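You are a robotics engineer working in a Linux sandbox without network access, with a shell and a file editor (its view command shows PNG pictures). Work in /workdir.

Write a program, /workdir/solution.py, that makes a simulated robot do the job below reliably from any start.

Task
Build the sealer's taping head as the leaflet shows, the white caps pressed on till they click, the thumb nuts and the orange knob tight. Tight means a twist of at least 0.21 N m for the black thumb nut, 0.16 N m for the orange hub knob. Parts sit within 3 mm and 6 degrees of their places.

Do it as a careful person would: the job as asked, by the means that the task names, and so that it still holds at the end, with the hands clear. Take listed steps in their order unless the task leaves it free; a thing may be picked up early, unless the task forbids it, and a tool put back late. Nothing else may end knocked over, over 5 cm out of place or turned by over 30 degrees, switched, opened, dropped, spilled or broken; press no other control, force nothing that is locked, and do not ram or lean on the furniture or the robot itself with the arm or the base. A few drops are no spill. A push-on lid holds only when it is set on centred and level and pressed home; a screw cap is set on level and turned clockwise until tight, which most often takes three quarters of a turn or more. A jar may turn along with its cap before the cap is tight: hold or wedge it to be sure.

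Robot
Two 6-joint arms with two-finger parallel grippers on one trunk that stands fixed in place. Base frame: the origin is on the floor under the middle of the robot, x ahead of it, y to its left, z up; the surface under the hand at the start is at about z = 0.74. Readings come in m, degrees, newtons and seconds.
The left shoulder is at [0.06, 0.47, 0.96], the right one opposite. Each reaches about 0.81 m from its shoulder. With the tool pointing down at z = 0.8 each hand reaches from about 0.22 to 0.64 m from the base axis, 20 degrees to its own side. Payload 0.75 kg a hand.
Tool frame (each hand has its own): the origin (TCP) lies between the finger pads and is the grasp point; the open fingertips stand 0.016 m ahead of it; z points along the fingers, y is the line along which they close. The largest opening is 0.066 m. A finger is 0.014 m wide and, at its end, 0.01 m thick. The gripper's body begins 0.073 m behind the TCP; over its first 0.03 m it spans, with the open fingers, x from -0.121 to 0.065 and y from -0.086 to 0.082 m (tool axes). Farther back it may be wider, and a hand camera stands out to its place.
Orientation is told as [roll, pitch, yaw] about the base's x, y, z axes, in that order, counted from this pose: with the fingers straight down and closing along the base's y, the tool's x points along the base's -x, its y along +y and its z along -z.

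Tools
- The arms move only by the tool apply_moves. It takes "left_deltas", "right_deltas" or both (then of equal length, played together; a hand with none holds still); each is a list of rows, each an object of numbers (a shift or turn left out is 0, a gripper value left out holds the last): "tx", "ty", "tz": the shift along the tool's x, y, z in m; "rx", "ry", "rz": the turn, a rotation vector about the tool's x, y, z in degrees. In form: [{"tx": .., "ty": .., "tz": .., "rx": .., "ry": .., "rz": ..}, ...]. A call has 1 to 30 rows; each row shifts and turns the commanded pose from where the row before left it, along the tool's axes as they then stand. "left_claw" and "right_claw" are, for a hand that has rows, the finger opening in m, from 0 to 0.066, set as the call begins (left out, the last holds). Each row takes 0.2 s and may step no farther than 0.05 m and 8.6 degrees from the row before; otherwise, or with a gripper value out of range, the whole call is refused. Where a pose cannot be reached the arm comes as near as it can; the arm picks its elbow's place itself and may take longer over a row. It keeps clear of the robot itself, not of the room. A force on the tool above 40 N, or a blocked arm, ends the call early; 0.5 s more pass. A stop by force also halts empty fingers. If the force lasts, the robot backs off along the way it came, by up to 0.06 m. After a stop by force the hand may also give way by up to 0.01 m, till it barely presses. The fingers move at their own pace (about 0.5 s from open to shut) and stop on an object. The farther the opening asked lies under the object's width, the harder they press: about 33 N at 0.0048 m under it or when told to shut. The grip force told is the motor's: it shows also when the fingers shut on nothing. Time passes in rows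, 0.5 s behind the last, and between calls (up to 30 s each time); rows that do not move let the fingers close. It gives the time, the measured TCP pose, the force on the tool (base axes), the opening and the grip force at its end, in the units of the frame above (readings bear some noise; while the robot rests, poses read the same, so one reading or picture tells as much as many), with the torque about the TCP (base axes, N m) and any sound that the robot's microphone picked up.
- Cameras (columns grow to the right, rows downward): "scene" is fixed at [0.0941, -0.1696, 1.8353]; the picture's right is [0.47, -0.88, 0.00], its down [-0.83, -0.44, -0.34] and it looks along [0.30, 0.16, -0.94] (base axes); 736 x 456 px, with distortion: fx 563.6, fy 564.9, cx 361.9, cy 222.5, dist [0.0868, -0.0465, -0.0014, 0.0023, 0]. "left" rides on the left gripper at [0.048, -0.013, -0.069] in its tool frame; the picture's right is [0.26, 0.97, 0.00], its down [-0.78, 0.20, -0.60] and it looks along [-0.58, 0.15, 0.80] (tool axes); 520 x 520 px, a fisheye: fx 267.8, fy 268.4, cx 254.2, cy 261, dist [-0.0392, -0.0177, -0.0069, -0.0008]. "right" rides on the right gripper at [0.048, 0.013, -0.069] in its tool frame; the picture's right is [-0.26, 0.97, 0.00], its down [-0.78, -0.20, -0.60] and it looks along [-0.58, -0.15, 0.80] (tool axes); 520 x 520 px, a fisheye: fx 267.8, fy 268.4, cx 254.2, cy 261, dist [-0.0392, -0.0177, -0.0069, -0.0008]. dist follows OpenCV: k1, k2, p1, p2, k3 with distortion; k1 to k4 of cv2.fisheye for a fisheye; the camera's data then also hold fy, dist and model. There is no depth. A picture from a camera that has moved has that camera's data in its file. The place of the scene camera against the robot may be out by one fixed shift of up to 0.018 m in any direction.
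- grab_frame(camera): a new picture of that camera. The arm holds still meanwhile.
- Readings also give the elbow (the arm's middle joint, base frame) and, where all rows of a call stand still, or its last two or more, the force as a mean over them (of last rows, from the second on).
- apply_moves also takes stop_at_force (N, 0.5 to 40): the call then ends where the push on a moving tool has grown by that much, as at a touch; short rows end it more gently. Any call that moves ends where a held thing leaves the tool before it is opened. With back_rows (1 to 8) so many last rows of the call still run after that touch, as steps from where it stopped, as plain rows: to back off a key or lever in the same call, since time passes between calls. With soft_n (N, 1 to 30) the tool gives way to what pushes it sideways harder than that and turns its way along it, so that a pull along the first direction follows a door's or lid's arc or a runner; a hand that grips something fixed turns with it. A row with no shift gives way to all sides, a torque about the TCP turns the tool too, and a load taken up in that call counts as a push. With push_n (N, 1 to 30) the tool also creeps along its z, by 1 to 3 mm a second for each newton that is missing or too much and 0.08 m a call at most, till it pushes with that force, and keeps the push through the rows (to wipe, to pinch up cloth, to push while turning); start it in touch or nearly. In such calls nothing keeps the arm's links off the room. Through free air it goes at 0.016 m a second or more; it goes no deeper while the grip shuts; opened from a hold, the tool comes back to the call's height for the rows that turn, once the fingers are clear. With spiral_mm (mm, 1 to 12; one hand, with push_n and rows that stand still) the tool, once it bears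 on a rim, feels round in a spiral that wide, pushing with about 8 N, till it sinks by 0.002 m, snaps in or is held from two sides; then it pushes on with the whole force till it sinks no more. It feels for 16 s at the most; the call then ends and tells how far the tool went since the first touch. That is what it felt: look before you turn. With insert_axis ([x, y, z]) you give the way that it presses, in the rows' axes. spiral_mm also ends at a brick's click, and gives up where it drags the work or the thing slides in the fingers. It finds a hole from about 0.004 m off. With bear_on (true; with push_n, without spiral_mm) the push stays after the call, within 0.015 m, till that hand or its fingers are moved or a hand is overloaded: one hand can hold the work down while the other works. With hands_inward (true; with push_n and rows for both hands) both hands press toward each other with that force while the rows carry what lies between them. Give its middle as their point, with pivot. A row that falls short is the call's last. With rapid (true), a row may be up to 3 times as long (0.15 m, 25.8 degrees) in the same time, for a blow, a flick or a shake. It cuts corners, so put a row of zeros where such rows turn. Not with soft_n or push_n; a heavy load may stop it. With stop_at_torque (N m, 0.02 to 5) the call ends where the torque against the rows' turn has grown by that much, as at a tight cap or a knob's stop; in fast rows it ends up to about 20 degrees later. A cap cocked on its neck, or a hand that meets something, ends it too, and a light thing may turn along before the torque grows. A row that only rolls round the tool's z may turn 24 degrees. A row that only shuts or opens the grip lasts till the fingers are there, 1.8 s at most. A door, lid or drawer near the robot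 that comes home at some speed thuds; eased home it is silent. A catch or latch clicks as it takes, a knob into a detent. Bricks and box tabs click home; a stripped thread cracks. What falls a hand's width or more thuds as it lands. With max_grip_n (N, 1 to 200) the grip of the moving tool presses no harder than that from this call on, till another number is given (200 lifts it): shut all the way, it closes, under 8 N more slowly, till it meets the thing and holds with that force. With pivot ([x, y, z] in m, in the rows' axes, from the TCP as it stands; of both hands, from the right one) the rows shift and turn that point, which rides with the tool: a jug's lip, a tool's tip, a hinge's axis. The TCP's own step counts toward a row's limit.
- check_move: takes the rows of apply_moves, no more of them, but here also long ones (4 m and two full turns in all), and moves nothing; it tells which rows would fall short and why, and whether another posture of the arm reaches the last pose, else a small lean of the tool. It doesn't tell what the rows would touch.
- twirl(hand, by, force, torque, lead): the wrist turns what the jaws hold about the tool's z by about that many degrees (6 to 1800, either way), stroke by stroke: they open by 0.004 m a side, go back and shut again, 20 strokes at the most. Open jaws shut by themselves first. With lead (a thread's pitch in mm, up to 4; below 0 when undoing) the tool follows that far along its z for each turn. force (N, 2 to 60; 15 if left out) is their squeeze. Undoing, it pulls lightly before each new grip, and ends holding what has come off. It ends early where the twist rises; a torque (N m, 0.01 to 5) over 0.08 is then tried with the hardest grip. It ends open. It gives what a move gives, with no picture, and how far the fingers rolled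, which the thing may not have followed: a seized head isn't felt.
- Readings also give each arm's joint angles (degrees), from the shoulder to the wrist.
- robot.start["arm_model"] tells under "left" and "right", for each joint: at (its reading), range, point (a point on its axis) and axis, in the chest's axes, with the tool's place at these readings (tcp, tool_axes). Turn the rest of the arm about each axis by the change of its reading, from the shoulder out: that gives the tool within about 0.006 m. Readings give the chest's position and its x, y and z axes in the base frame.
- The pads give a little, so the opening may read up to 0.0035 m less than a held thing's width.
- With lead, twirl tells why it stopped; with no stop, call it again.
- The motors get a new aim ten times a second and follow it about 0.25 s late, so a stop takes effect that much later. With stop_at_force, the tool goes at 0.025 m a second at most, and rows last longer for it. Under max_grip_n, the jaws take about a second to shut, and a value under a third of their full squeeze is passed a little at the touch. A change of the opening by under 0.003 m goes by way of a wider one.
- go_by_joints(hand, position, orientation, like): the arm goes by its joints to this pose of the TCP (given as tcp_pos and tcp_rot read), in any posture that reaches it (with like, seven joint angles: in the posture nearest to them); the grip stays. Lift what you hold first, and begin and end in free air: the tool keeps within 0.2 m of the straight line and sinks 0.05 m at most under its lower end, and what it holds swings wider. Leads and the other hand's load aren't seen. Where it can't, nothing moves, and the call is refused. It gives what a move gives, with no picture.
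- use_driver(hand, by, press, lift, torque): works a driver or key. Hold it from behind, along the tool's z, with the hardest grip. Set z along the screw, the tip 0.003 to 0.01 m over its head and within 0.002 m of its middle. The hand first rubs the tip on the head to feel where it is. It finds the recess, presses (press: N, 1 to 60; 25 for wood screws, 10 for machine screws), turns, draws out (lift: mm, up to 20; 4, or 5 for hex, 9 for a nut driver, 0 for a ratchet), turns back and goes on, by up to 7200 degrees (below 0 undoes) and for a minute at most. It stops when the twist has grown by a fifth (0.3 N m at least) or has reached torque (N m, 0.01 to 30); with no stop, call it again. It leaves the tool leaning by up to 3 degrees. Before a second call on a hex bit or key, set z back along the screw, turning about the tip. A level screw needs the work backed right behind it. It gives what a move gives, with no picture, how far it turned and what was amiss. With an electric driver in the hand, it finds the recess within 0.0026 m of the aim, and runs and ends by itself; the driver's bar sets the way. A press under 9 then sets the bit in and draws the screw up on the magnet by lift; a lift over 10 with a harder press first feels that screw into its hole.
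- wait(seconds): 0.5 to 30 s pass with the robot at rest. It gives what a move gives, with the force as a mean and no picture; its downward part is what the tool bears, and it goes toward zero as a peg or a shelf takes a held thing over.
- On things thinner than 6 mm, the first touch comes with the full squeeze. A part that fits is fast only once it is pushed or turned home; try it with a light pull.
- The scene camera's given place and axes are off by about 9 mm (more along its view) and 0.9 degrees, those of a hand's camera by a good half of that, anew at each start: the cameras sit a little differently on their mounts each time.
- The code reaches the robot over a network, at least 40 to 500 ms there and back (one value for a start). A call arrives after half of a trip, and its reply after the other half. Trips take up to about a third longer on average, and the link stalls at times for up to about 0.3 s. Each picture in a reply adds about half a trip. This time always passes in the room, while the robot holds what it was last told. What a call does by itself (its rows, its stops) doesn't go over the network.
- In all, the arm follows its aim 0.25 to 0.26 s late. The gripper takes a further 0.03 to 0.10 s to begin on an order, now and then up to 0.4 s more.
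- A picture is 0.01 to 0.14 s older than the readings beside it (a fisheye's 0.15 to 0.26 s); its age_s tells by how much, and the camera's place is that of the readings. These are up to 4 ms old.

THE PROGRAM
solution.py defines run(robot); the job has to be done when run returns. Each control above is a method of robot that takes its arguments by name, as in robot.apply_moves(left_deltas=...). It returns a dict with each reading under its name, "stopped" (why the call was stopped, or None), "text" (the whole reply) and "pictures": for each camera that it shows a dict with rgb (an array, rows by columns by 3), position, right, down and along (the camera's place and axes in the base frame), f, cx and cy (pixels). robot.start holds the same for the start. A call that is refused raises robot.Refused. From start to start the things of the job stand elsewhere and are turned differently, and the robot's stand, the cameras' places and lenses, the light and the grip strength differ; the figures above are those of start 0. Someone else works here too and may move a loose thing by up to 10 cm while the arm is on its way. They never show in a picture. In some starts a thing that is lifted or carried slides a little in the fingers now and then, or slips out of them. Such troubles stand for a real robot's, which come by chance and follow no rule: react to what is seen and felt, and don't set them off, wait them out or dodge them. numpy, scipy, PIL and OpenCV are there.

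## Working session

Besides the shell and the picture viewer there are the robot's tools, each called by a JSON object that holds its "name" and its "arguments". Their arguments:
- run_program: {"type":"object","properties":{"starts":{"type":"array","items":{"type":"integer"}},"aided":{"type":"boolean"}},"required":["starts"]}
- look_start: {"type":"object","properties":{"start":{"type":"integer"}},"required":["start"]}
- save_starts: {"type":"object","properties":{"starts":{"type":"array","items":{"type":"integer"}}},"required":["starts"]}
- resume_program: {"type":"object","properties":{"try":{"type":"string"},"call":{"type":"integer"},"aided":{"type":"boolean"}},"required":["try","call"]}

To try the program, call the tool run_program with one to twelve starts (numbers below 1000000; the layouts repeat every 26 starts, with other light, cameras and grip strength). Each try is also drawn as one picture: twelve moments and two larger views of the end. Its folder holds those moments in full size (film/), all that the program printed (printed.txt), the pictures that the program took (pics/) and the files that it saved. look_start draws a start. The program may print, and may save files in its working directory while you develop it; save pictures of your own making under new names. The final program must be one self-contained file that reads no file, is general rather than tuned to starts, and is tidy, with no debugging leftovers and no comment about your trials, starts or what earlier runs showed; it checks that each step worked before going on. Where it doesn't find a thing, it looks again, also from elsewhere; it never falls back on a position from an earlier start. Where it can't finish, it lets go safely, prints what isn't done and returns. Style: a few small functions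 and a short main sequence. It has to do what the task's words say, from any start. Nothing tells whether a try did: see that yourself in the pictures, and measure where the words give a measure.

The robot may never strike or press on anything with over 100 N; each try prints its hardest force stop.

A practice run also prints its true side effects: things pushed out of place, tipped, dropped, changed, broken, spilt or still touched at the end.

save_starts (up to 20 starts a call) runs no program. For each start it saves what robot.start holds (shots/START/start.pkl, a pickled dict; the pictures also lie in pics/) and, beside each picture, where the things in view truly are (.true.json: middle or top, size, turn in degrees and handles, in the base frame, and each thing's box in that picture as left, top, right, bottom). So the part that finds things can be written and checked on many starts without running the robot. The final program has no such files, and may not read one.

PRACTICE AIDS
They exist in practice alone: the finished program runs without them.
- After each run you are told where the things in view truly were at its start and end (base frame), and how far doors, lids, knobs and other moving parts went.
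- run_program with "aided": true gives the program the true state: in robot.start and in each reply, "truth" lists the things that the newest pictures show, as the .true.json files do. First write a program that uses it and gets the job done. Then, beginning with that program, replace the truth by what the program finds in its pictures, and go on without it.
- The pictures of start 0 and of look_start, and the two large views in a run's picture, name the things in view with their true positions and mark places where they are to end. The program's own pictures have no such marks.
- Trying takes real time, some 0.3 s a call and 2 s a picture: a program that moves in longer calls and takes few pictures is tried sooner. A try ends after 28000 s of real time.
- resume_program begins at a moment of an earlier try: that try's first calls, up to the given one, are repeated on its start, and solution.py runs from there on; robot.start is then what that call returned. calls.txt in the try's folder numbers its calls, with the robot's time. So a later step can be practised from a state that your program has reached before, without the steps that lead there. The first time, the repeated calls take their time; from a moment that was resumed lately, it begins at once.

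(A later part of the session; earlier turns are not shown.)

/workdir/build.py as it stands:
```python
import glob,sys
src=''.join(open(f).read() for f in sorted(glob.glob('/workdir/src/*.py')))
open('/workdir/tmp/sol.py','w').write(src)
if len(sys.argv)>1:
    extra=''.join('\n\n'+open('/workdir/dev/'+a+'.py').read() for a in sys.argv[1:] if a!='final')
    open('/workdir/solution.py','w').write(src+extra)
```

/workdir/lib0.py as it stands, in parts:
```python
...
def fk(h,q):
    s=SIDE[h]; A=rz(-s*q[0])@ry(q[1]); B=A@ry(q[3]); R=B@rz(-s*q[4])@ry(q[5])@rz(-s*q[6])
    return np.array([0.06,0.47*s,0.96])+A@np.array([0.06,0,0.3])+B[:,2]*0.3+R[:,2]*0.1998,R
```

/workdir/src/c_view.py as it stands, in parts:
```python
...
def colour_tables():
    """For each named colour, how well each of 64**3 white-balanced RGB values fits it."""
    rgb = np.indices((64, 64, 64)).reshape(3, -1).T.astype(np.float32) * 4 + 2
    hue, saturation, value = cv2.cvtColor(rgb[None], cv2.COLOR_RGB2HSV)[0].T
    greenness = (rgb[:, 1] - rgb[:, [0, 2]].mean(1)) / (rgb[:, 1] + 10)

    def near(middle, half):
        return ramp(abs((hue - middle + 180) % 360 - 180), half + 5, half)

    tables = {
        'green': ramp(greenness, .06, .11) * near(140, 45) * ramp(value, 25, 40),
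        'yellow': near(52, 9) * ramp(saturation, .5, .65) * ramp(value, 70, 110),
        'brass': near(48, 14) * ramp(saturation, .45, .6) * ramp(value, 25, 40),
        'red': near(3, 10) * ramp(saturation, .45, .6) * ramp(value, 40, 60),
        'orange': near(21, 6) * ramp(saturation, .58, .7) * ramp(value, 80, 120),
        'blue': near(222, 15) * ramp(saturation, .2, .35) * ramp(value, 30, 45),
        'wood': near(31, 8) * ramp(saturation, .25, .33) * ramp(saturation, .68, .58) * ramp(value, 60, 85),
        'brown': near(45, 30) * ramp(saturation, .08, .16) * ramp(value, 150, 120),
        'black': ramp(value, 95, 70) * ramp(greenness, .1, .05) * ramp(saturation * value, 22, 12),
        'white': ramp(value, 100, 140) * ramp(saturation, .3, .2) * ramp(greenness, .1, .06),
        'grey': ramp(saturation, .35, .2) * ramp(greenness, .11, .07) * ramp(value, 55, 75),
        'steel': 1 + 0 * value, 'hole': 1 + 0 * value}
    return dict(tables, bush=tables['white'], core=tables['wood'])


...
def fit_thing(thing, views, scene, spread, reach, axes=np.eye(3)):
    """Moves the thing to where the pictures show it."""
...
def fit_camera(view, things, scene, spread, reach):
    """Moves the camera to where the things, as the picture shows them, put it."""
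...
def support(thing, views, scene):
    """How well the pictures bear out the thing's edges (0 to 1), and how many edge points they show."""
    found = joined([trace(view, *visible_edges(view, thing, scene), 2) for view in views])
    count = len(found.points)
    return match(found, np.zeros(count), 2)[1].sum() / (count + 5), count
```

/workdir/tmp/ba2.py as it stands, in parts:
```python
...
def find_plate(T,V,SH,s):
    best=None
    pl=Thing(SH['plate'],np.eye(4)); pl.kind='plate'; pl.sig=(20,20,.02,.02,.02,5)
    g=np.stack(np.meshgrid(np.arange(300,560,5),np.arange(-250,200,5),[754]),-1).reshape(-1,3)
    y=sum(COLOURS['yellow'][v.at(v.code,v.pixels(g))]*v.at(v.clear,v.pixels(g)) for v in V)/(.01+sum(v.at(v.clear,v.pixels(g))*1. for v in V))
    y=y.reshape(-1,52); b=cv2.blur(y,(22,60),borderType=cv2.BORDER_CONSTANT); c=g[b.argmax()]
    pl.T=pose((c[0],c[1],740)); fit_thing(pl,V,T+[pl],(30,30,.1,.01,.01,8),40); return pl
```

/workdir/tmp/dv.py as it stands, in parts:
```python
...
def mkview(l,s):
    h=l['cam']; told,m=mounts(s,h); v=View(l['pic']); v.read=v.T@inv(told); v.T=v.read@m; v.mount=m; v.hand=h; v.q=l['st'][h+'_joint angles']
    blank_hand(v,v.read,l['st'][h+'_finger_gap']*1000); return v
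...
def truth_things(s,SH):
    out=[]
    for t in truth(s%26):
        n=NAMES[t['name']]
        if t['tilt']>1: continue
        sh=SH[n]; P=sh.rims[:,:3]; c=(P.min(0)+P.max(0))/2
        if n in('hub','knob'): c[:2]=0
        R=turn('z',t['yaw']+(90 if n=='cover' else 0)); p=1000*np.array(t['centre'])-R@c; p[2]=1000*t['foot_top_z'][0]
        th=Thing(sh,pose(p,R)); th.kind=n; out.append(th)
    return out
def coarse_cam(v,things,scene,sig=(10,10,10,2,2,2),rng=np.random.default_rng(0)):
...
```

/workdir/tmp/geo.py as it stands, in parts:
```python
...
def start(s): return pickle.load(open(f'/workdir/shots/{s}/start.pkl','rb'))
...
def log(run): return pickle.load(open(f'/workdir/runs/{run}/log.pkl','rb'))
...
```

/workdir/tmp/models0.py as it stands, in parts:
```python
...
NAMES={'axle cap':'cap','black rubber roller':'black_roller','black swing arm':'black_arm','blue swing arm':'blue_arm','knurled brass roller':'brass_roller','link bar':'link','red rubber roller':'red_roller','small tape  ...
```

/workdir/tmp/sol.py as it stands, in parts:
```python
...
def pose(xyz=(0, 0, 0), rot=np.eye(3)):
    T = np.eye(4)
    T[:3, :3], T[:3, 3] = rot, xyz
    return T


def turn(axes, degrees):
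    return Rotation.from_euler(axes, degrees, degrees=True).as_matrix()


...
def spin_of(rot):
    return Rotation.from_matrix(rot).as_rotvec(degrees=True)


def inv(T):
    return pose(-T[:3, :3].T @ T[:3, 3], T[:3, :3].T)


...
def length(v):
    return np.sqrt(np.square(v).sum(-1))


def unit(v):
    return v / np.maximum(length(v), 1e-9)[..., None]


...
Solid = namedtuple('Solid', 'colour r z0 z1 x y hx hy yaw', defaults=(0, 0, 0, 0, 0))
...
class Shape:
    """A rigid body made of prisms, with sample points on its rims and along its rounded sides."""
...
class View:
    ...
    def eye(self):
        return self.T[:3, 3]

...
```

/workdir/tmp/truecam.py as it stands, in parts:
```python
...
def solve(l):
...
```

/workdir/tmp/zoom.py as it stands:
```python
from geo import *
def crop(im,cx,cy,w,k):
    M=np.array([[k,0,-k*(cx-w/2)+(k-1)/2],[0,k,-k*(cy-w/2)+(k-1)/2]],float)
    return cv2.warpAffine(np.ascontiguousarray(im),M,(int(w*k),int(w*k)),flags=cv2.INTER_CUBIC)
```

View /workdir/tmp/m0.png

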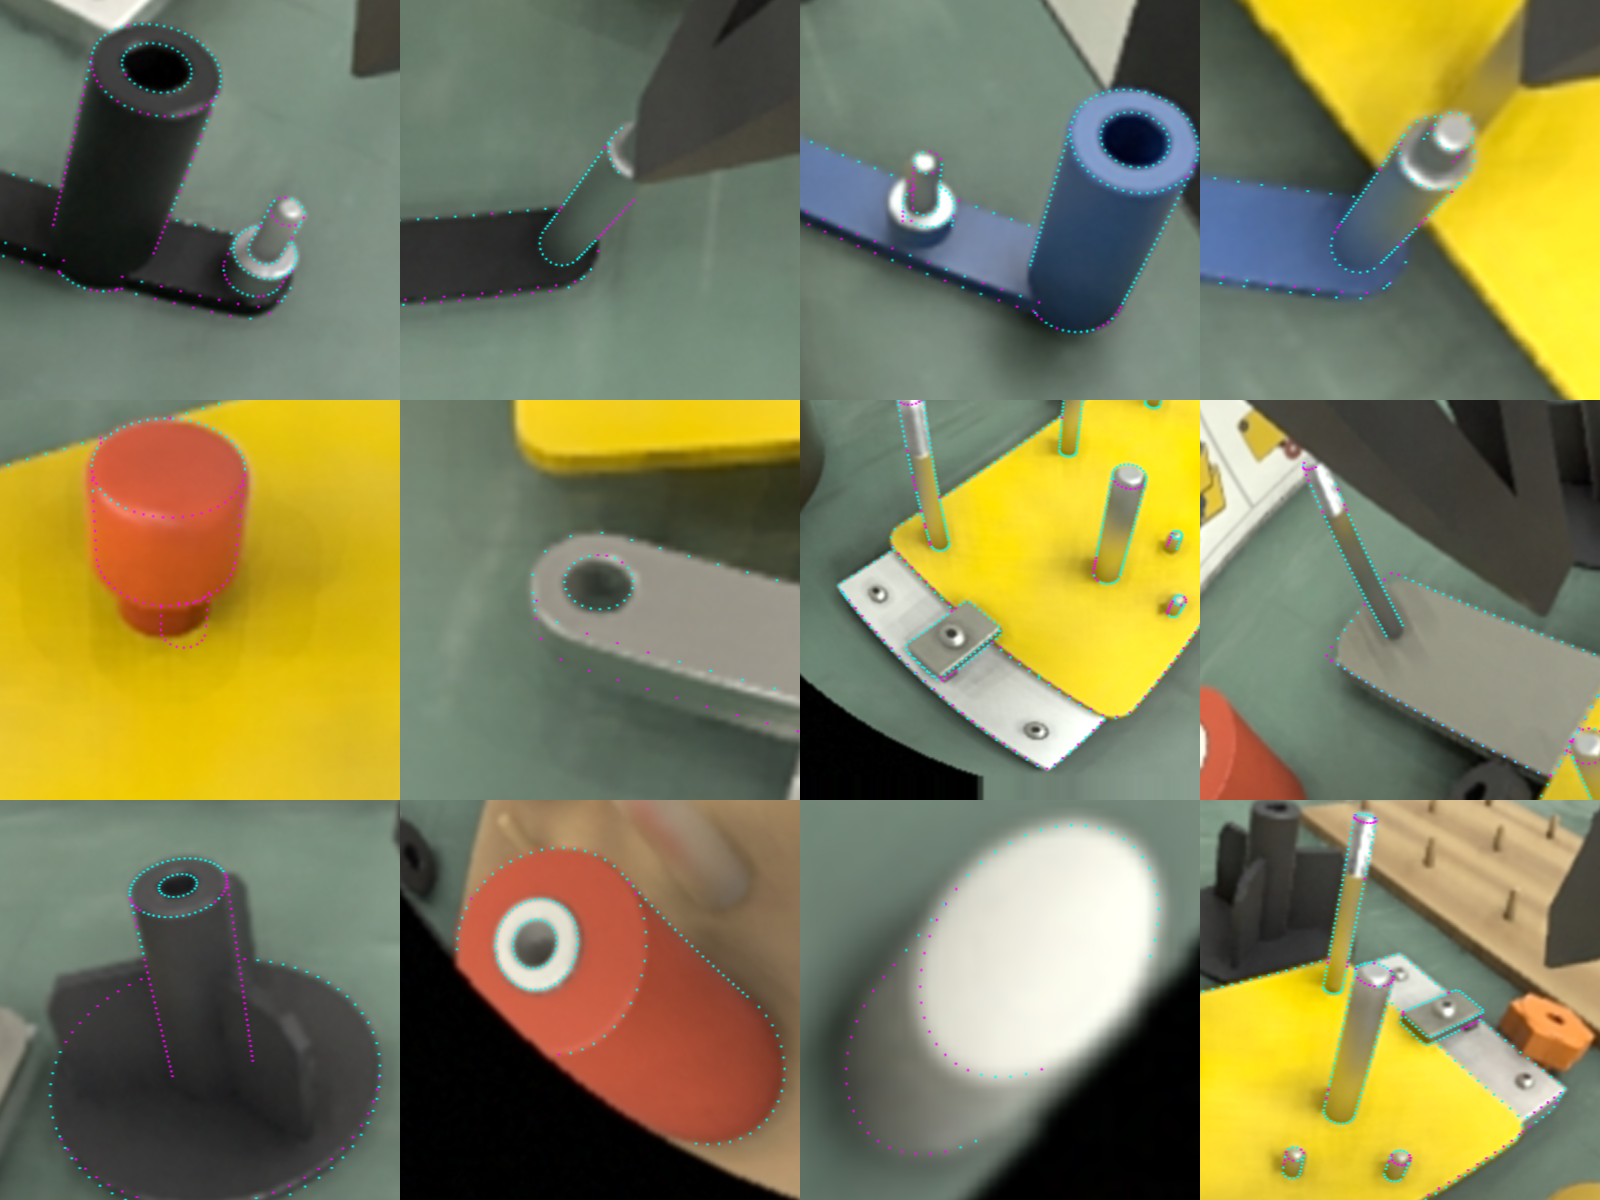

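```bash
cd /workdir; cat > src/b_parts.py <<'E'


# ---------------------------------------------------------------- the parts, each with z = 0 at its foot

TABLE = 740
POSTS = [(38, 134), (38, -134), (-39, 12)]
AXLES = [(37, 58), (27, 0), (33, -58)]
PIVOTS = [(-15, 100), (-15, -100)]
MAST = (135, -30)
AXLE_AT, BLACK_PIN_AT, BLUE_PIN_AT, LINK_HOLE_AT = 85, -32, 34.5, 103


def roller(colour, radius, height, bore, *more):
    return Shape(Solid(colour, radius, 0, height), Solid('hole', bore, 0, height), *more)


def rubber_roller(colour):
    return Shape(Solid(colour, 24, 1.2, 48.8), Solid('bush', 10.4, 0, 50), Solid('hole', 5.6, 0, 50))


def swing_arm(colour, pin):
    tail = min(pin, 0)
    return Shape(Solid(colour, 8.9, 0, 5.8, (AXLE_AT + tail) / 2, 0, (AXLE_AT - tail) / 2),
                 Solid(colour, 10.9, 0, 55.8), Solid('hole', 5.8, 0, 55.8),
                 Solid('steel', 4.9, 6, 57.6, AXLE_AT), Solid('steel', 2.7, 58, 65.6, AXLE_AT),
                 Solid('steel', 5.8, 6, 13.8, pin), Solid('steel', 2.9, 14, 28.5, pin))


SHAPES = {
    'plate': Shape(
        Solid('yellow', 8, 12.3, 15.8, 0, 0, 47, 142), Solid('grey', 1, 0, 11.8, 0, 0, 49, 179),
        Solid('grey', 8, 12, 15.8, 102, -30, 46, 14), Solid('steel', 3.8, 16, 91.5, *MAST),
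        *(Solid('steel', 3.8, 16, 87.7, *at) for at in POSTS),
        *(Solid('steel', 3.9, 16, 71.6, *at) for at in AXLES),
        *(Solid('steel', 4.9, 16, 71.7, *at) for at in PIVOTS),
        *(Solid('steel', 2.4, 16, 25.4, x, side * y) for x, y in ((-28, 74.5), (-43.5, 99.5)) for side in (1, -1)),
        *(Solid('steel', 2, 16, 20.2, 3, side * 160.5, 6, 13.5) for side in (1, -1))),
    'cover': Shape(
        Solid('yellow', 8, 0, 3.8, 0, 0, 47, 142), Solid('ruddy', 6, 4, 16, 10), Solid('ruddy', 10.9, 16, 33.6, 10),
        Solid('bush', 1, 3.5, 3.9, -27, -79, 12, 33), *(Solid('hole', 4.6, 0, 3.8, *at) for at in POSTS)),
    'roll': Shape(Solid('brown', 57.9, 0, 48), Solid('core', 40.5, 0, 48), Solid('hole', 37.6, 0, 48)),
    'hub': Shape(Solid('black', 44.8, 0, 4), Solid('black', 10.9, 4, 65.6), Solid('hole', 4.4, 0, 65.6),
                 *(Solid('black', 2, 4, 43, *turn('z', a)[:2, 0] * 22, 13, 0, a) for a in (90, 210, 330))),
    'black arm': swing_arm('black', BLACK_PIN_AT),
    'blue arm': swing_arm('blue', BLUE_PIN_AT),
    'link': Shape(Solid('grey', 8.7, 0, 9, 0, 0, LINK_HOLE_AT),
                  *(Solid('hole', 4.5, 0, 9, side * LINK_HOLE_AT) for side in (1, -1))),
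    'red roller': rubber_roller('red'),
    'black roller': rubber_roller('black'),
    'brass roller': roller('brass', 13.8, 53.3, 4.7),
    'white roller': roller('white', 11.9, 53.6, 4.6),
    'knob': Shape(Solid('orange', 9, 0, 6), Solid('orange', 17, 6, 18), Solid('hole', 4.5, 0, 18)),
    'nut': Shape(Solid('black', 8, 0, 6), Solid('black', 14, 6, 16), Solid('hole', 4.5, 0, 16)),
    'cap': Shape(Solid('white', 8.9, 0, 12.2), Solid('hole', 3.5, 0, 8)),
    'tube': roller('steel', 7.9, 59.6, 4.4)}
E
python3 - <<'E'
s=open('/workdir/src/c_view.py').read()
s=s.replace("return dict(tables, bush=tables['white'], core=tables['wood'])","return dict(tables, bush=tables['white'], core=tables['wood'], ruddy=np.maximum(tables['red'], tables['orange']))")
open('/workdir/src/c_view.py','w').write(s)
s=open('/workdir/tmp/dv.py').read()
s=s.replace("n=NAMES[t['name']]","n=NAMES[t['name']].replace('_',' ')")
open('/workdir/tmp/dv.py','w').write(s)
E
python3 build.py; cd tmp; cat > t5.py <<'E'
from ba2 import *
from geo import ortho
SH=SHAPES; out={}
for s in range(12):
    T=truth_things(s,SH); V=[mkview(l,s) for l in log(f'006_start{s}')[1:]]
    for v in V: coarse_cam(v,T,T); fit_camera(v,T,T,(10,10,10,2,2,2),10)
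    best=(0,)
    pl=find_plate(T,V[1:4]+V[7:10],SH,s); T0=pl.T.copy(); VV=V[1:4]+V[7:10]
    for dy in (-80,-40,0,40,80):
        pl.T=pose((0,dy,0))@T0; fit_thing(pl,VV,T,(30,30,.1,.01,.01,3),20); c=support(pl,VV,T)[0]
        if c>best[0]: best=(c,pl.T)
    pl.T=best[1]; T.append(pl)
    if s in(2,6): V+=[mkview(l,s) for l in log(f'007_start{s}')]
    for k in range(2):
        for v in V:
            if k==0: v.T=v.read@v.mount; coarse_cam(v,T,T)
            v.info=fit_camera(v,T,T,(10,10,10,2,2,2),10)
        fit_thing(pl,V,T,(3,3,.01,.001,.001,1),5)
    sc=[(lambda a:(a[:,0]*a[:,1]).sum()/(1+a[:,1].sum()))(np.array([support(t,[v],T) for t in T])) for v in V]; print(s,pl.T[:3,3],spin_of(pl.T[:3,:3])[2:],np.array(sc[:12]))
    out[s]=(pl.T,[(v.hand,v.T,v.read,v.mount,v.q,v.info,c) for v,c in zip(V,sc)])
pickle.dump(out,open('cams.pkl','wb'))
E
time python3 t5.py
```

```text
0 [429.96  50.11 739.9 ] [0.] [0.42 0.47 0.43 0.46 0.45 0.5  0.56 0.53 0.47 0.42 0.46 0.54]
1 [430.11  50.06 740.05] [0.] [0.49 0.47 0.47 0.48 0.46 0.51 0.52 0.47 0.47 0.45 0.43 0.47]
2 [380.29 100.07 739.99] [0.03] [0.48 0.46 0.48 0.46 0.54 0.55 0.5  0.5  0.45 0.44 0.43 0.54]
3 [480.48 -99.99 739.92] [0.01] [0.34 0.35 0.44 0.46 0.44 0.32 0.49 0.4  0.44 0.45 0.46 0.47]
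4 [430.    49.96 740.08] [-0.01] [0.42 0.45 0.43 0.48 0.45 0.51 0.44 0.48 0.45 0.52 0.51 0.49]
5 [430.2  -49.88 739.7 ] [0.01] [0.44 0.47 0.46 0.46 0.46 0.49 0.51 0.57 0.49 0.48 0.49 0.64]
6 [480.12   0.51 739.95] [-0.06] [0.48 0.49 0.48 0.51 0.49 0.53 0.53 0.47 0.46 0.44 0.46 0.46]
7 [430.26  50.26 739.95] [0.05] [0.38 0.46 0.45 0.46 0.44 0.41 0.44 0.49 0.5  0.46 0.45 0.41]
8 [430.3  -49.95 740.1 ] [0.01] [0.45 0.47 0.47 0.47 0.49 0.56 0.54 0.47 0.44 0.43 0.41 0.56]
9 [430.09 -49.72 740.1 ] [-0.] [0.39 0.47 0.43 0.46 0.51 0.53 0.51 0.49 0.44 0.49 0.49 0.58]
10 [480.12   0.3  739.93] [-0.04] [0.43 0.47 0.45 0.49 0.49 0.51 0.52 0.52 0.46 0.47 0.49 0.56]
11 [380.1  -99.97 739.84] [0.02] [0.49 0.46 0.49 0.45 0.53 0.55 0.54 0.49 0.46 0.47 0.5  0.51]
real	2m10.546s
user	2m9.427s
sys	0m1.200s
```

```bash
cd /workdir/tmp; cat > t6.py <<'E'
from dv import *
sys.path.insert(0,'..'); import lib0
np.set_printoptions(precision=2,suppress=True,linewidth=200,formatter={'float':lambda x:'%6.2f'%x})
out=pickle.load(open('cams.pkl','rb'))
from scipy.optimize import least_squares
def q_of(h,T,q0):
    def f(q):
        p,R=lib0.fk(h,np.insert(q,2,0)); return np.r_[p*1000-T[:3,3],spin_of(R@T[:3,:3].T)*5]
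    return least_squares(f,q0).x
for s in map(int,sys.argv[1:]):
    print(s)
    for h,T,read,m,q,info,c in out[s][1]:
        q=np.delete(q,2); a=q_of(h,read,q); b=q_of(h,T@inv(m),q); sd=np.sqrt(np.diag(np.linalg.inv(info)))
        print(h[0],' '.join('%4.0f'%x for x in a),b-a,'%.1f %.2f'%(length(sd[:3]),c))
E
python3 t6.py 2 0 8 | cut -c1-100
```

```text
2
l  -23  -12  115    1   77  -23 [  1.06   0.06  -0.46   0.68   1.30   2.80] 1.0 0.48
l   28  -10  112    0   77   28 [ -2.04  -0.19   0.18   0.98   0.79   0.43] 0.6 0.46
l   56   22   71   -0   87   36 [ -1.06  -1.18   1.72   0.95  -0.07   1.48] 0.5 0.48
l   41   40   45   -4   86   22 [ -0.20  -0.39   0.31   1.06   0.85   1.70] 0.7 0.46
l   16   36   49    0   96   16 [  0.59   0.40  -0.08   0.56   0.21   2.08] 0.7 0.54
l  -13   33   52    1   95  -12 [  0.34  -0.36   0.62   0.89   0.11   2.31] 1.7 0.55
r  -23  -12  115    1   77  -23 [ -1.32  -0.43   0.24   3.65  -0.29   0.15] 2.5 0.50
r   27  -10  113    1   77   26 [ -2.35  -1.17   0.63   3.64  -0.30  -0.31] 0.7 0.50
r   55   22   70    0   87   35 [ -1.03  -1.28   1.38   3.52  -1.24   0.79] 0.5 0.45
r   41   41   42   -3   87   21 [ -0.88  -2.24   3.35   3.75  -1.89   0.71] 0.7 0.44
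r   16   35   50    1   95   16 [ -1.10  -0.92   1.78   3.82  -1.71   0.20] 2.4 0.43
r  -12   32   55    1   94  -12 [ -0.89  -1.07  -1.38   2.12   1.78   1.37] 7.0 0.54
l   40   25   88    0   67   40 [ -0.65  -0.54  -0.18   0.92   1.06   1.40] 0.3 0.48
l   43   25   92   -0   65  -26 [ -0.61   0.57  -0.95   0.67   1.11   2.02] 0.2 0.46
l   29    4  128   39   31  -72 [  0.53   1.06  -2.22  -3.65   1.70   5.66] 0.2 0.44
l   50   39   65   -1   76   30 [ -0.79  -0.94   1.49   1.01  -0.49   0.46] 0.3 0.48
l   48   28   86    7   60  -45 [ -0.42   0.73  -1.29   0.33   1.28   3.29] 0.2 0.48
l   59   15  112  -30   30   52 [ -0.99   0.14  -0.37   2.91   0.67  -1.01] 0.2 0.45
l   58   36   71   -3   58    9 [ -0.41  -0.91   1.56   0.04  -0.59   2.53] 0.3 0.46
l   60   20  107  -18   21   25 [ -0.62   0.45  -1.13   2.45   1.82   0.23] 0.2 0.47
l   48   32   80  -11   44   25 [ -0.01  -0.47   0.81   0.66  -0.19   1.39] 0.4 0.49
l   28    2  120    0   58   28 [ -0.06   0.79  -0.75   0.71   0.38   1.60] 0.4 0.44
l   28    5  127    0   48   28 [ -0.50   0.02  -0.73   0.84   1.34   1.58] 0.3 0.42
l   29    4  130    0   46  -41 [ -0.42   0.56  -0.73   0.29   0.84   3.16] 0.3 0.40
l    6   -6  148   42   35  -98 [  0.86   0.59  -1.19  -1.79   0.46   4.35] 0.3 0.35
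l   25    4  128    0   47  114 [ -0.31  -0.03  -0.06   0.97   0.37   0.76] 0.5 0.40
l   55   19   96   -1   65   55 [ -0.77  -0.31   0.55   0.84   0.25   2.43] 0.3 0.51
l   59   19  104   -1   57   20 [ -0.87   0.29  -0.76   0.82   1.29   2.21] 0.3 0.40
l   59   17  109   -1   55  -71 [ -0.42   0.48  -0.66   0.35   0.79   2.86] 0.4 0.43
l   42   15  115   25   53 -103 [  0.83   0.43  -0.95  -1.60   0.40   3.95] 0.3 0.43
l   56   19  103   -1   57   96 [ -0.48  -0.28   0.40   0.98   0.07   0.53] 0.3 0.44
l    9   22   91    1   67    9 [  0.11   0.05  -0.07   0.75   0.67   2.45] 0.5 0.51
l    8   15  120    1   47    8 [ -0.29   0.63  -1.60   0.81   1.67   1.88] 0.3 0.43
l   20   15  120  -25   51  117 [ -0.46  -0.03  -0.15   1.50   0.12   0.31] 0.5 0.48
l   10   34   85   -2   51   11 [ -0.18   0.11  -0.40   0.36   1.15   2.63] 0.4 0.51
l  -10   30   95    1   56  -10 [ -0.28   0.43  -0.67   0.88   0.48   2.01] 0.3 0.63
l   -2   24  108  -25   41   76 [ -0.50   0.25  -0.60   2.05   0.91   0.03] 0.6 0.57
l   22   38   71   -0   71   22 [ -0.62  -0.25   0.50   0.59   0.08   2.30] 0.4 0.55
l   31   18  113  -33   28   58 [ -0.95   0.70  -1.68   4.00   1.84  -1.06] 0.4 0.54
0
l  -22  -12  115    1   77  -23 [  3.59   0.05  -1.06  -3.72   2.13   6.06] 1.9 0.42
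l   27  -10  112    0   77   27 [  0.58   0.30  -0.20  -2.80   0.82   3.00] 0.9 0.47
l   55   23   69   -0   87   35 [  0.63   0.29   0.03  -2.97   0.83   2.96] 0.5 0.43
l   41   41   44   -3   86   21 [  0.95   0.99  -1.46  -2.82   1.85   2.98] 0.5 0.46
l   15   36   50    0   95   15 [  1.34   0.49  -0.70  -2.96   0.85   3.40] 0.8 0.45
l  -13   33   54    1   94  -13 [  1.19   0.63  -1.26  -2.44   1.53   3.50] 1.9 0.50
r  -23  -12  115    1   78  -23 [  1.73  -0.16  -0.86  -0.59   2.18   4.64] 2.3 0.56
r   27  -10  112    1   77   27 [ -0.95   0.63  -0.89   0.18   1.66   1.80] 0.7 0.53
r   55   23   68    0   88   35 [ -0.70   0.43  -0.89   0.14   1.87   2.01] 0.6 0.47
r   41   41   43   -3   87   21 [ -0.32   1.58  -3.13   0.12   3.10   2.13] 0.6 0.42
r   16   35   51    1   95   16 [  0.08   1.61  -2.96  -0.05   2.69   2.61] 0.8 0.46
r  -13   33   54    1   94  -13 [  0.23   2.30  -4.11   0.15   3.56   2.95] 2.6 0.54
8
l  -22  -13  115    1   78  -23 [ -1.95  -0.61   0.68   3.97  -1.30   2.28] 2.3 0.45
l   27  -10  112    0   77   27 [ -3.07  -1.65   1.26   4.07  -0.75   2.07] 0.9 0.47
l   55   22   70   -0   88   35 [ -0.94  -1.66   1.99   4.08  -1.96   3.95] 0.7 0.47
l   41   40   44   -3   86   21 [ -0.57  -2.95   4.51   4.13  -2.65   4.28] 0.5 0.47
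l   15   36   50    0   95   15 [ -0.47  -1.04   2.25   4.07  -2.38   3.62] 0.8 0.49
l  -12   33   54    1   94  -12 [ -0.54  -1.23   2.56   3.75  -2.55   3.72] 2.2 0.56
r  -22  -12  115    1   78  -22 [  0.72  -3.13   2.35   0.69  -2.75   1.43] 1.1 0.54
r   27  -10  112    0   77   27 [ -1.70  -2.89   2.63   1.14  -3.29  -0.19] 0.7 0.47
r   56   23   70   -1   87   36 [  0.50  -2.01   2.77   1.16  -4.24   1.78] 0.6 0.44
r   42   41   42   -4   87   21 [  1.36  -4.62   7.46   1.02  -5.73   2.55] 0.5 0.43
r   16   36   51   -0   95   16 [  1.54  -3.27   5.78   0.85  -6.27   1.49] 0.8 0.41
r  -12   32   55    1   93  -12 [  0.46  -3.99   6.53   0.65  -6.25   1.31] 1.8 0.56
```

```bash
cd /workdir/tmp; cat > t7.py <<'E'
from dv import *
np.set_printoptions(precision=2,suppress=True,linewidth=200,formatter={'float':lambda x:'%6.2f'%x})
out=pickle.load(open('cams.pkl','rb'))
SIDE={'left':1,'right':-1}
def joints(h,q):
    s=SIDE[h]; o=np.array((60,470*s,960.)); A=turn('z',-s*q[0]); B=A@turn('y',q[1]); C=B@turn('y',q[2]); D=C@turn('z',-s*q[3]); E=D@turn('y',q[4])
    e=o+B@(60,0,300); w=e+C[:,2]*300
    return np.array([o,o,e,w,w,w]),np.array([(0,0,-s),A[:,1],A[:,1],-s*C[:,2],D[:,1],-s*E[:,2]]),w+E[:,2]*199.8
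def feats(h,q,read,eye,prevq):
    P,A,t=joints(h,q); J=np.c_[np.radians(np.cross(A,eye-P)),A].T   # 6x6, camera shift+turn per degree
    I=np.eye(3); Z=np.zeros((3,3)); F={}
    F['off']=J; F['base']=np.r_[I,Z]; F['baserot']=np.c_[np.radians(np.cross(I,eye-P[0])),I].T
    R=read[:3,:3]; F['tool']=np.r_[R,Z]; F['toolrot']=np.c_[np.radians(np.cross(R.T,eye-t)),R.T].T
    mass=[((P[1]+P[2])/2,1.,2),((P[2]+P[3])/2,.9,3),(P[3]+(t-P[3])*.4,.9,6)]
    tau=np.array([sum(m*9.81*np.cross((c-P[j])/1000,(0,0,-1))@A[j] for c,m,k in mass if j<k) for j in range(6)])
    F['sag']=(J*tau)[:,[1,2,4]]; F['dir']=J*np.sign(q-prevq); F['gain']=J*(q-(20,15,90,0,70,20))/50
    F['len']=np.r_[np.array([unit(P[2]-P[1]),unit(P[3]-P[2])]).T,np.zeros((3,2))]
    F['sin']=np.c_[J*np.sin(np.radians(q)),J*np.cos(np.radians(q))]
    return F
D={}
for s in out:
    prev={h:np.delete(start(s)[h+'_joint angles'],2) for h in SIDE}
    for h,T,read,m,q,info,c in out[s][1]:
        q=np.delete(q,2); C=read@m; e=np.r_[T[:3,3]-C[:3,3],spin_of(T[:3,:3]@C[:3,:3].T)]
        cov=np.linalg.inv(info)+np.diag([.3]*3+[.003]*3)
        if c>.36: D.setdefault((s,h),[]).append((feats(h,q,read,C[:3,3],prev[h]),e,cov))
        prev[h]=q
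SG=dict(off=2,base=4,baserot=.5,tool=3,toolrot=2,sag=.2,dir=.2,gain=.5,len=2,sin=.5)
def fit(key,names):
    d=D[key]; A=[np.hstack([F[n]*SG[n] for n in names]) for F,e,c in d]; W=[np.linalg.inv(c) for F,e,c in d]
    H=sum(a.T@w@a for a,w in zip(A,W))+np.eye(A[0].shape[1]); x=np.linalg.solve(H,sum(a.T@w@e for a,w,(F,e,c) in zip(A,W,d)))
    r=np.array([e-a@x for a,(F,e,c) in zip(A,d)]); chi=sum(ri@w@ri for ri,w in zip(r,W))
    return x*np.concatenate([[SG[n]]*d[0][0][n].shape[1] for n in names]),r,chi+x@x+np.linalg.slogdet(H)[1],chi
if __name__=='__main__':
  for names in eval(sys.argv[1]):
    names=names.split(); R={k:fit(k,names) for k in D}
    print(names,'NLL %.0f chi/n %.2f'%(sum(r[2] for r in R.values()),sum(r[3] for r in R.values())/sum(r[1].size for r in R.values())),R[2,'left'][1].std(0),R[6,'right'][1].std(0))
  for k in list(D)[:0]+[(2,'left'),(6,'right'),(0,'left'),(8,'right')]: print(k,R[k][0])
E
python3 t7.py "['off','toolrot tool','off base','off tool','off sag','off dir','off gain','off base tool','off base baserot','off base sag','off base dir','off base tool toolrot','off tool dir','off tool sag', 'off tool sag dir','off base tool sag dir']"
```

```text
['off'] NLL 25436 chi/n 22.39 [  1.97   3.51   1.40   0.49   0.42   0.68] [  1.70   0.92   1.34   0.15   0.57   0.58]
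['toolrot', 'tool'] NLL 48687 chi/n 44.10 [  1.93   3.61   1.46   0.36   0.47   0.71] [  1.58   1.26   1.12   0.42   0.87   1.04]
['off', 'base'] NLL 20583 chi/n 17.56 [  2.33   3.25   1.46   0.44   0.40   0.68] [  1.16   0.92   1.11   0.16   0.57   0.57]
['off', 'tool'] NLL 21601 chi/n 18.50 [  1.96   3.56   1.38   0.47   0.41   0.68] [  1.34   0.96   1.21   0.16   0.57   0.57]
['off', 'sag'] NLL 24022 chi/n 20.86 [  1.85   3.45   1.59   0.48   0.40   0.68] [  1.65   0.94   1.26   0.14   0.55   0.58]
['off', 'dir'] NLL 15821 chi/n 12.74 [  1.78   2.73   1.31   0.44   0.41   0.56] [  1.71   1.10   1.34   0.15   0.56   0.55]
['off', 'gain'] NLL 18086 chi/n 14.74 [  1.77   3.23   1.55   0.31   0.33   0.60] [  1.56   0.92   1.30   0.13   0.57   0.56]
['off', 'base', 'tool'] NLL 20035 chi/n 16.74 [  2.21   2.99   1.45   0.44   0.40   0.68] [  1.06   0.96   1.15   0.16   0.57   0.57]
['off', 'base', 'baserot'] NLL 19816 chi/n 16.66 [  2.31   3.26   1.47   0.44   0.40   0.68] [  1.14   1.18   1.19   0.17   0.55   0.57]
['off', 'base', 'sag'] NLL 19312 chi/n 16.16 [  2.17   3.24   1.60   0.43   0.38   0.68] [  1.20   0.88   1.09   0.17   0.54   0.57]
['off', 'base', 'dir'] NLL 12001 chi/n 8.97 [  2.14   2.61   1.33   0.37   0.38   0.57] [  1.18   1.07   0.95   0.17   0.55   0.55]
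['off', 'base', 'tool', 'toolrot'] NLL 18720 chi/n 15.34 [  2.06   2.92   1.61   0.33   0.38   0.68] [  1.06   0.96   1.11   0.16   0.57   0.57]
['off', 'tool', 'dir'] NLL 12748 chi/n 9.63 [  1.72   2.87   1.39   0.40   0.39   0.56] [  1.38   1.08   1.20   0.17   0.56   0.55]
['off', 'tool', 'sag'] NLL 20231 chi/n 17.00 [  1.83   3.55   1.49   0.45   0.39   0.68] [  1.32   0.94   1.18   0.16   0.54   0.57]
['off', 'tool', 'sag', 'dir'] NLL 12387 chi/n 9.15 [  1.68   2.90   1.39   0.39   0.39   0.57] [  1.31   1.09   1.18   0.17   0.54   0.55]
['off', 'base', 'tool', 'sag', 'dir'] NLL 11292 chi/n 8.00 [  1.76   2.46   1.42   0.35   0.37   0.57] [  1.05   1.09   1.03   0.17   0.54   0.55]
(2, 'left') [ -0.02   0.51  -0.24   0.72  -0.18   2.04   4.24  -0.84   7.58   1.46   1.97   3.22  -0.06   0.27   0.43  -0.30  -0.16  -0.21  -0.25  -0.20  -0.44]
(6, 'right') [ -0.51  -0.12  -0.28   2.22  -1.00   1.16  -1.46  -2.89   1.60   1.51   0.36   1.31  -0.01   0.08   0.51  -0.11  -0.01   0.03  -0.02  -0.01  -0.05]
(0, 'left') [  0.99  -1.18   0.82  -2.82   0.53   3.29   4.73   1.85  -0.38  -0.59  -3.49  -0.58   0.08   0.04   0.01  -0.14   0.06  -0.10   0.09  -0.07  -0.03]
(8, 'right') [ -0.11  -1.58  -0.05   1.09  -2.48   0.91 -13.39 -11.53  -8.99  -4.24   9.94  -4.58   0.10   0.01   0.35  -0.90  -0.17  -0.17   0.02  -0.20  -0.46]
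```

```bash
cd /workdir
cat > src/e_kinematics.py <<'E'


# ---------------------------------------------------------------- the arms' geometry

SHOULDER = {'left': np.array((60., 470, 960)), 'right': np.array((60., -470, 960))}
UPPER_ARM, FOREARM, HAND = np.array((60., 0, 300)), 300, 199.8
DOWN = np.diag((-1., 1, -1))


def poses(places, rots):
    places, rots = np.asarray(places), np.asarray(rots)
    T = np.zeros(np.broadcast_shapes(places.shape[:-1], rots.shape[:-2]) + (4, 4))
    T[..., :3, :3], T[..., :3, 3], T[..., 3, 3] = rots, places, 1
    return T


def about(axis, degrees):
    """Turns about one of the axes 0, 1, 2, for any array of angles."""
    angle, i, j = np.radians(degrees), (axis + 1) % 3, (axis + 2) % 3
    rots = np.zeros(np.shape(angle) + (3, 3))
    rots[..., axis, axis], rots[..., i, i], rots[..., j, j] = 1, np.cos(angle), np.cos(angle)
    rots[..., j, i], rots[..., i, j] = np.sin(angle), -np.sin(angle)
    return rots


def links_of(side, q):
    """The places and axes of the six joints, and the tool's pose."""
    rot, axes = np.eye(3), []
    for k, axis in enumerate((2, 1, 1, 2, 1, 2)):
        rot = rot @ about(axis, q[..., k])
        axes.append(rot[..., axis])
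        if k == 1:
            elbow = SHOULDER[side] + rot @ UPPER_ARM
    wrist = elbow + FOREARM * axes[3]
    places = np.stack(np.broadcast_arrays(SHOULDER[side], SHOULDER[side], elbow, wrist, wrist, wrist), -2)
    return places, np.stack(axes, -2), poses(wrist + HAND * axes[5], rot)


def tool_of(side, q):
    return links_of(side, q)[2]


def joints_of(side, T):
    """The joint angles for tool poses, elbow up."""
    wrist = T[..., :3, 3] - HAND * T[..., :3, 2] - SHOULDER[side]
    upper, crank = length(UPPER_ARM), np.arctan2(UPPER_ARM[0], UPPER_ARM[2])
    bend = np.arccos(np.clip((length(wrist) ** 2 - upper ** 2 - FOREARM ** 2) / (2 * upper * FOREARM), -1, 1))
    lean = np.arctan2(length(wrist[..., :2]), wrist[..., 2])
    lean = lean - np.arctan2(FOREARM * np.sin(bend), upper + FOREARM * np.cos(bend))
    waist = np.arctan2(wrist[..., 1], wrist[..., 0])
    M = np.swapaxes(about(2, np.degrees(waist)) @ about(1, np.degrees(lean + bend)), -1, -2) @ T[..., :3, :3]
    return np.degrees(np.stack([waist, lean - crank, bend + crank, np.arctan2(M[..., 1, 2], M[..., 0, 2]),
                                np.arccos(np.clip(M[..., 2, 2], -1, 1)), np.arctan2(M[..., 2, 1], -M[..., 2, 0])], -1))
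E
cat > dev/survey1.py <<'E'
import pickle
np.set_printoptions(precision=2,suppress=True,linewidth=160)
def run(robot):
    LOG=[]; st=dict(robot.start); aim={}
    def read(h): return pose(1000*np.array(st[h+'_tcp_pos']),turn('xyz',st[h+'_tcp_rot'])@DOWN)
    def call(name,**kw):
        r=getattr(robot,name)(**kw); st.update({k:v for k,v in r.items() if k!='pictures'}); return r
    def rows(h,path):
        out=[]
        for T in path:
            d=inv(aim[h])@T; aim[h]=T; out.append(dict(zip(('tx','ty','tz','rx','ry','rz'),map(float,np.r_[d[:3,3]/1000,spin_of(d[:3,:3])]))))
        return out
    def go(h,T,still=3):
        a,b=joints_of(h,aim[h]),joints_of(h,T); n=1
        while True:
            P=tool_of(h,np.linspace(a,b,n+1))
            if max(length(np.diff(P[:,:3,3],axis=0)).max()/35,max(length(spin_of(x[:3,:3].T@y[:3,:3])) for x,y in zip(P,P[1:]))/7)<=1: break
            n+=1
        r=call('apply_moves',**{h+'_deltas':rows(h,P[1:])+[{}]*still})
        LOG.append(dict(kind='move',hand=h,q0=a,q=b,qm=joints_of(h,read(h)),still=still,st={k:v for k,v in r.items() if k not in('pictures','truth')}))
        if r['stopped'] or 'short' in r['text']: print(r['text'])
    def grab(h):
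        r=robot.grab_frame(camera=h); p=dict(r['pictures'][h]); p['rgb']=cv2.imencode('.png',p['rgb'])[1]
        LOG.append(dict(kind='pic',cam=h,pic=p,st={k:v for k,v in st.items() if k not in('text','truth','arm_model','pictures')},tag=''))
    for h,s in(('left',1),('right',-1)):
        aim[h]=pose((300,560*s,1020),DOWN); r=call('go_by_joints',hand=h,position=[.3,.56*s,1.02],orientation=[0,0,0]); print(r['text'][:300])
    for h,s in(('left',1),('right',-1)):
        for x,y,z,yaw,tilt in[(330,600,960,0,0),(330,430,960,0,0),(330,260,960,0,0),(330,90,960,0,0),(400,0,960,-45,20),(520,90,960,-20,20),(520,260,960,0,5),(520,430,960,0,0),(520,600,960,0,0),(660,600,960,0,22),(660,420,960,0,22),(640,240,960,-20,30),(430,140,930,-90,0),(420,60,930,20,25),(400,200,920,-60,35)]:
            go(h,pose((x,y*s,z),turn('z',yaw*s)@turn('y',-tilt)@DOWN)); grab(h)
        T=aim[h]
        for dz in(30,0): go(h,pose((0,0,dz))@T,0); go(h,aim[h],1); go(h,aim[h],3)
        grab(h)
        go(h,pose((300,560*s,1020),DOWN))
    pickle.dump(dict(log=LOG,start={k:v for k,v in robot.start.items() if k!='truth'}),open('survey.pkl','wb'))
E
python3 build.py survey1; cd tmp; python3 -c "
from sol import *
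T=pose((430,140,930),turn('z',-90)@turn('y',-20)@DOWN); q=joints_of('left',T); print(q,abs(tool_of('left',q)-T).max())
for x,y,z,yaw,tilt in[(400,0,960,-45,20),(520,90,960,-20,20),(520,260,960,0,5),(660,600,960,0,22),(660,420,960,0,22),(640,240,960,-20,30),(430,140,930,-90,0),(420,60,930,20,25),(400,200,920,-60,35)]:
    T=pose((x,y,z),turn('z',yaw)@turn('y',-tilt)@DOWN); print(length(T[:3,3]-HAND*T[:3,2]-SHOULDER['left']).round(),joints_of('left',T).round())
"
```

```text
[-35.26798897  22.29196154  86.58653903 -18.69474698  60.59966012
  62.46680766] 1.1102230246251565e-16
546.0 [-55.  33.  63.   4.  64. -11.]
565.0 [-42.  38.  54.   8.  70. -24.]
529.0 [-25.  28.  70.   2.  78. -26.]
572.0 [14. 41. 50. -6. 68. 15.]
559.0 [-5. 37. 57.  2. 65. -6.]
552.0 [-22.  36.  60.   1.  54.  -2.]
524.0 [-42.  30.  72.   0.  78.  48.]
542.0 [-57.  36.  64.  25.  75. -83.]
353.0 [-31.   5. 120. -36.  28.  56.]
```

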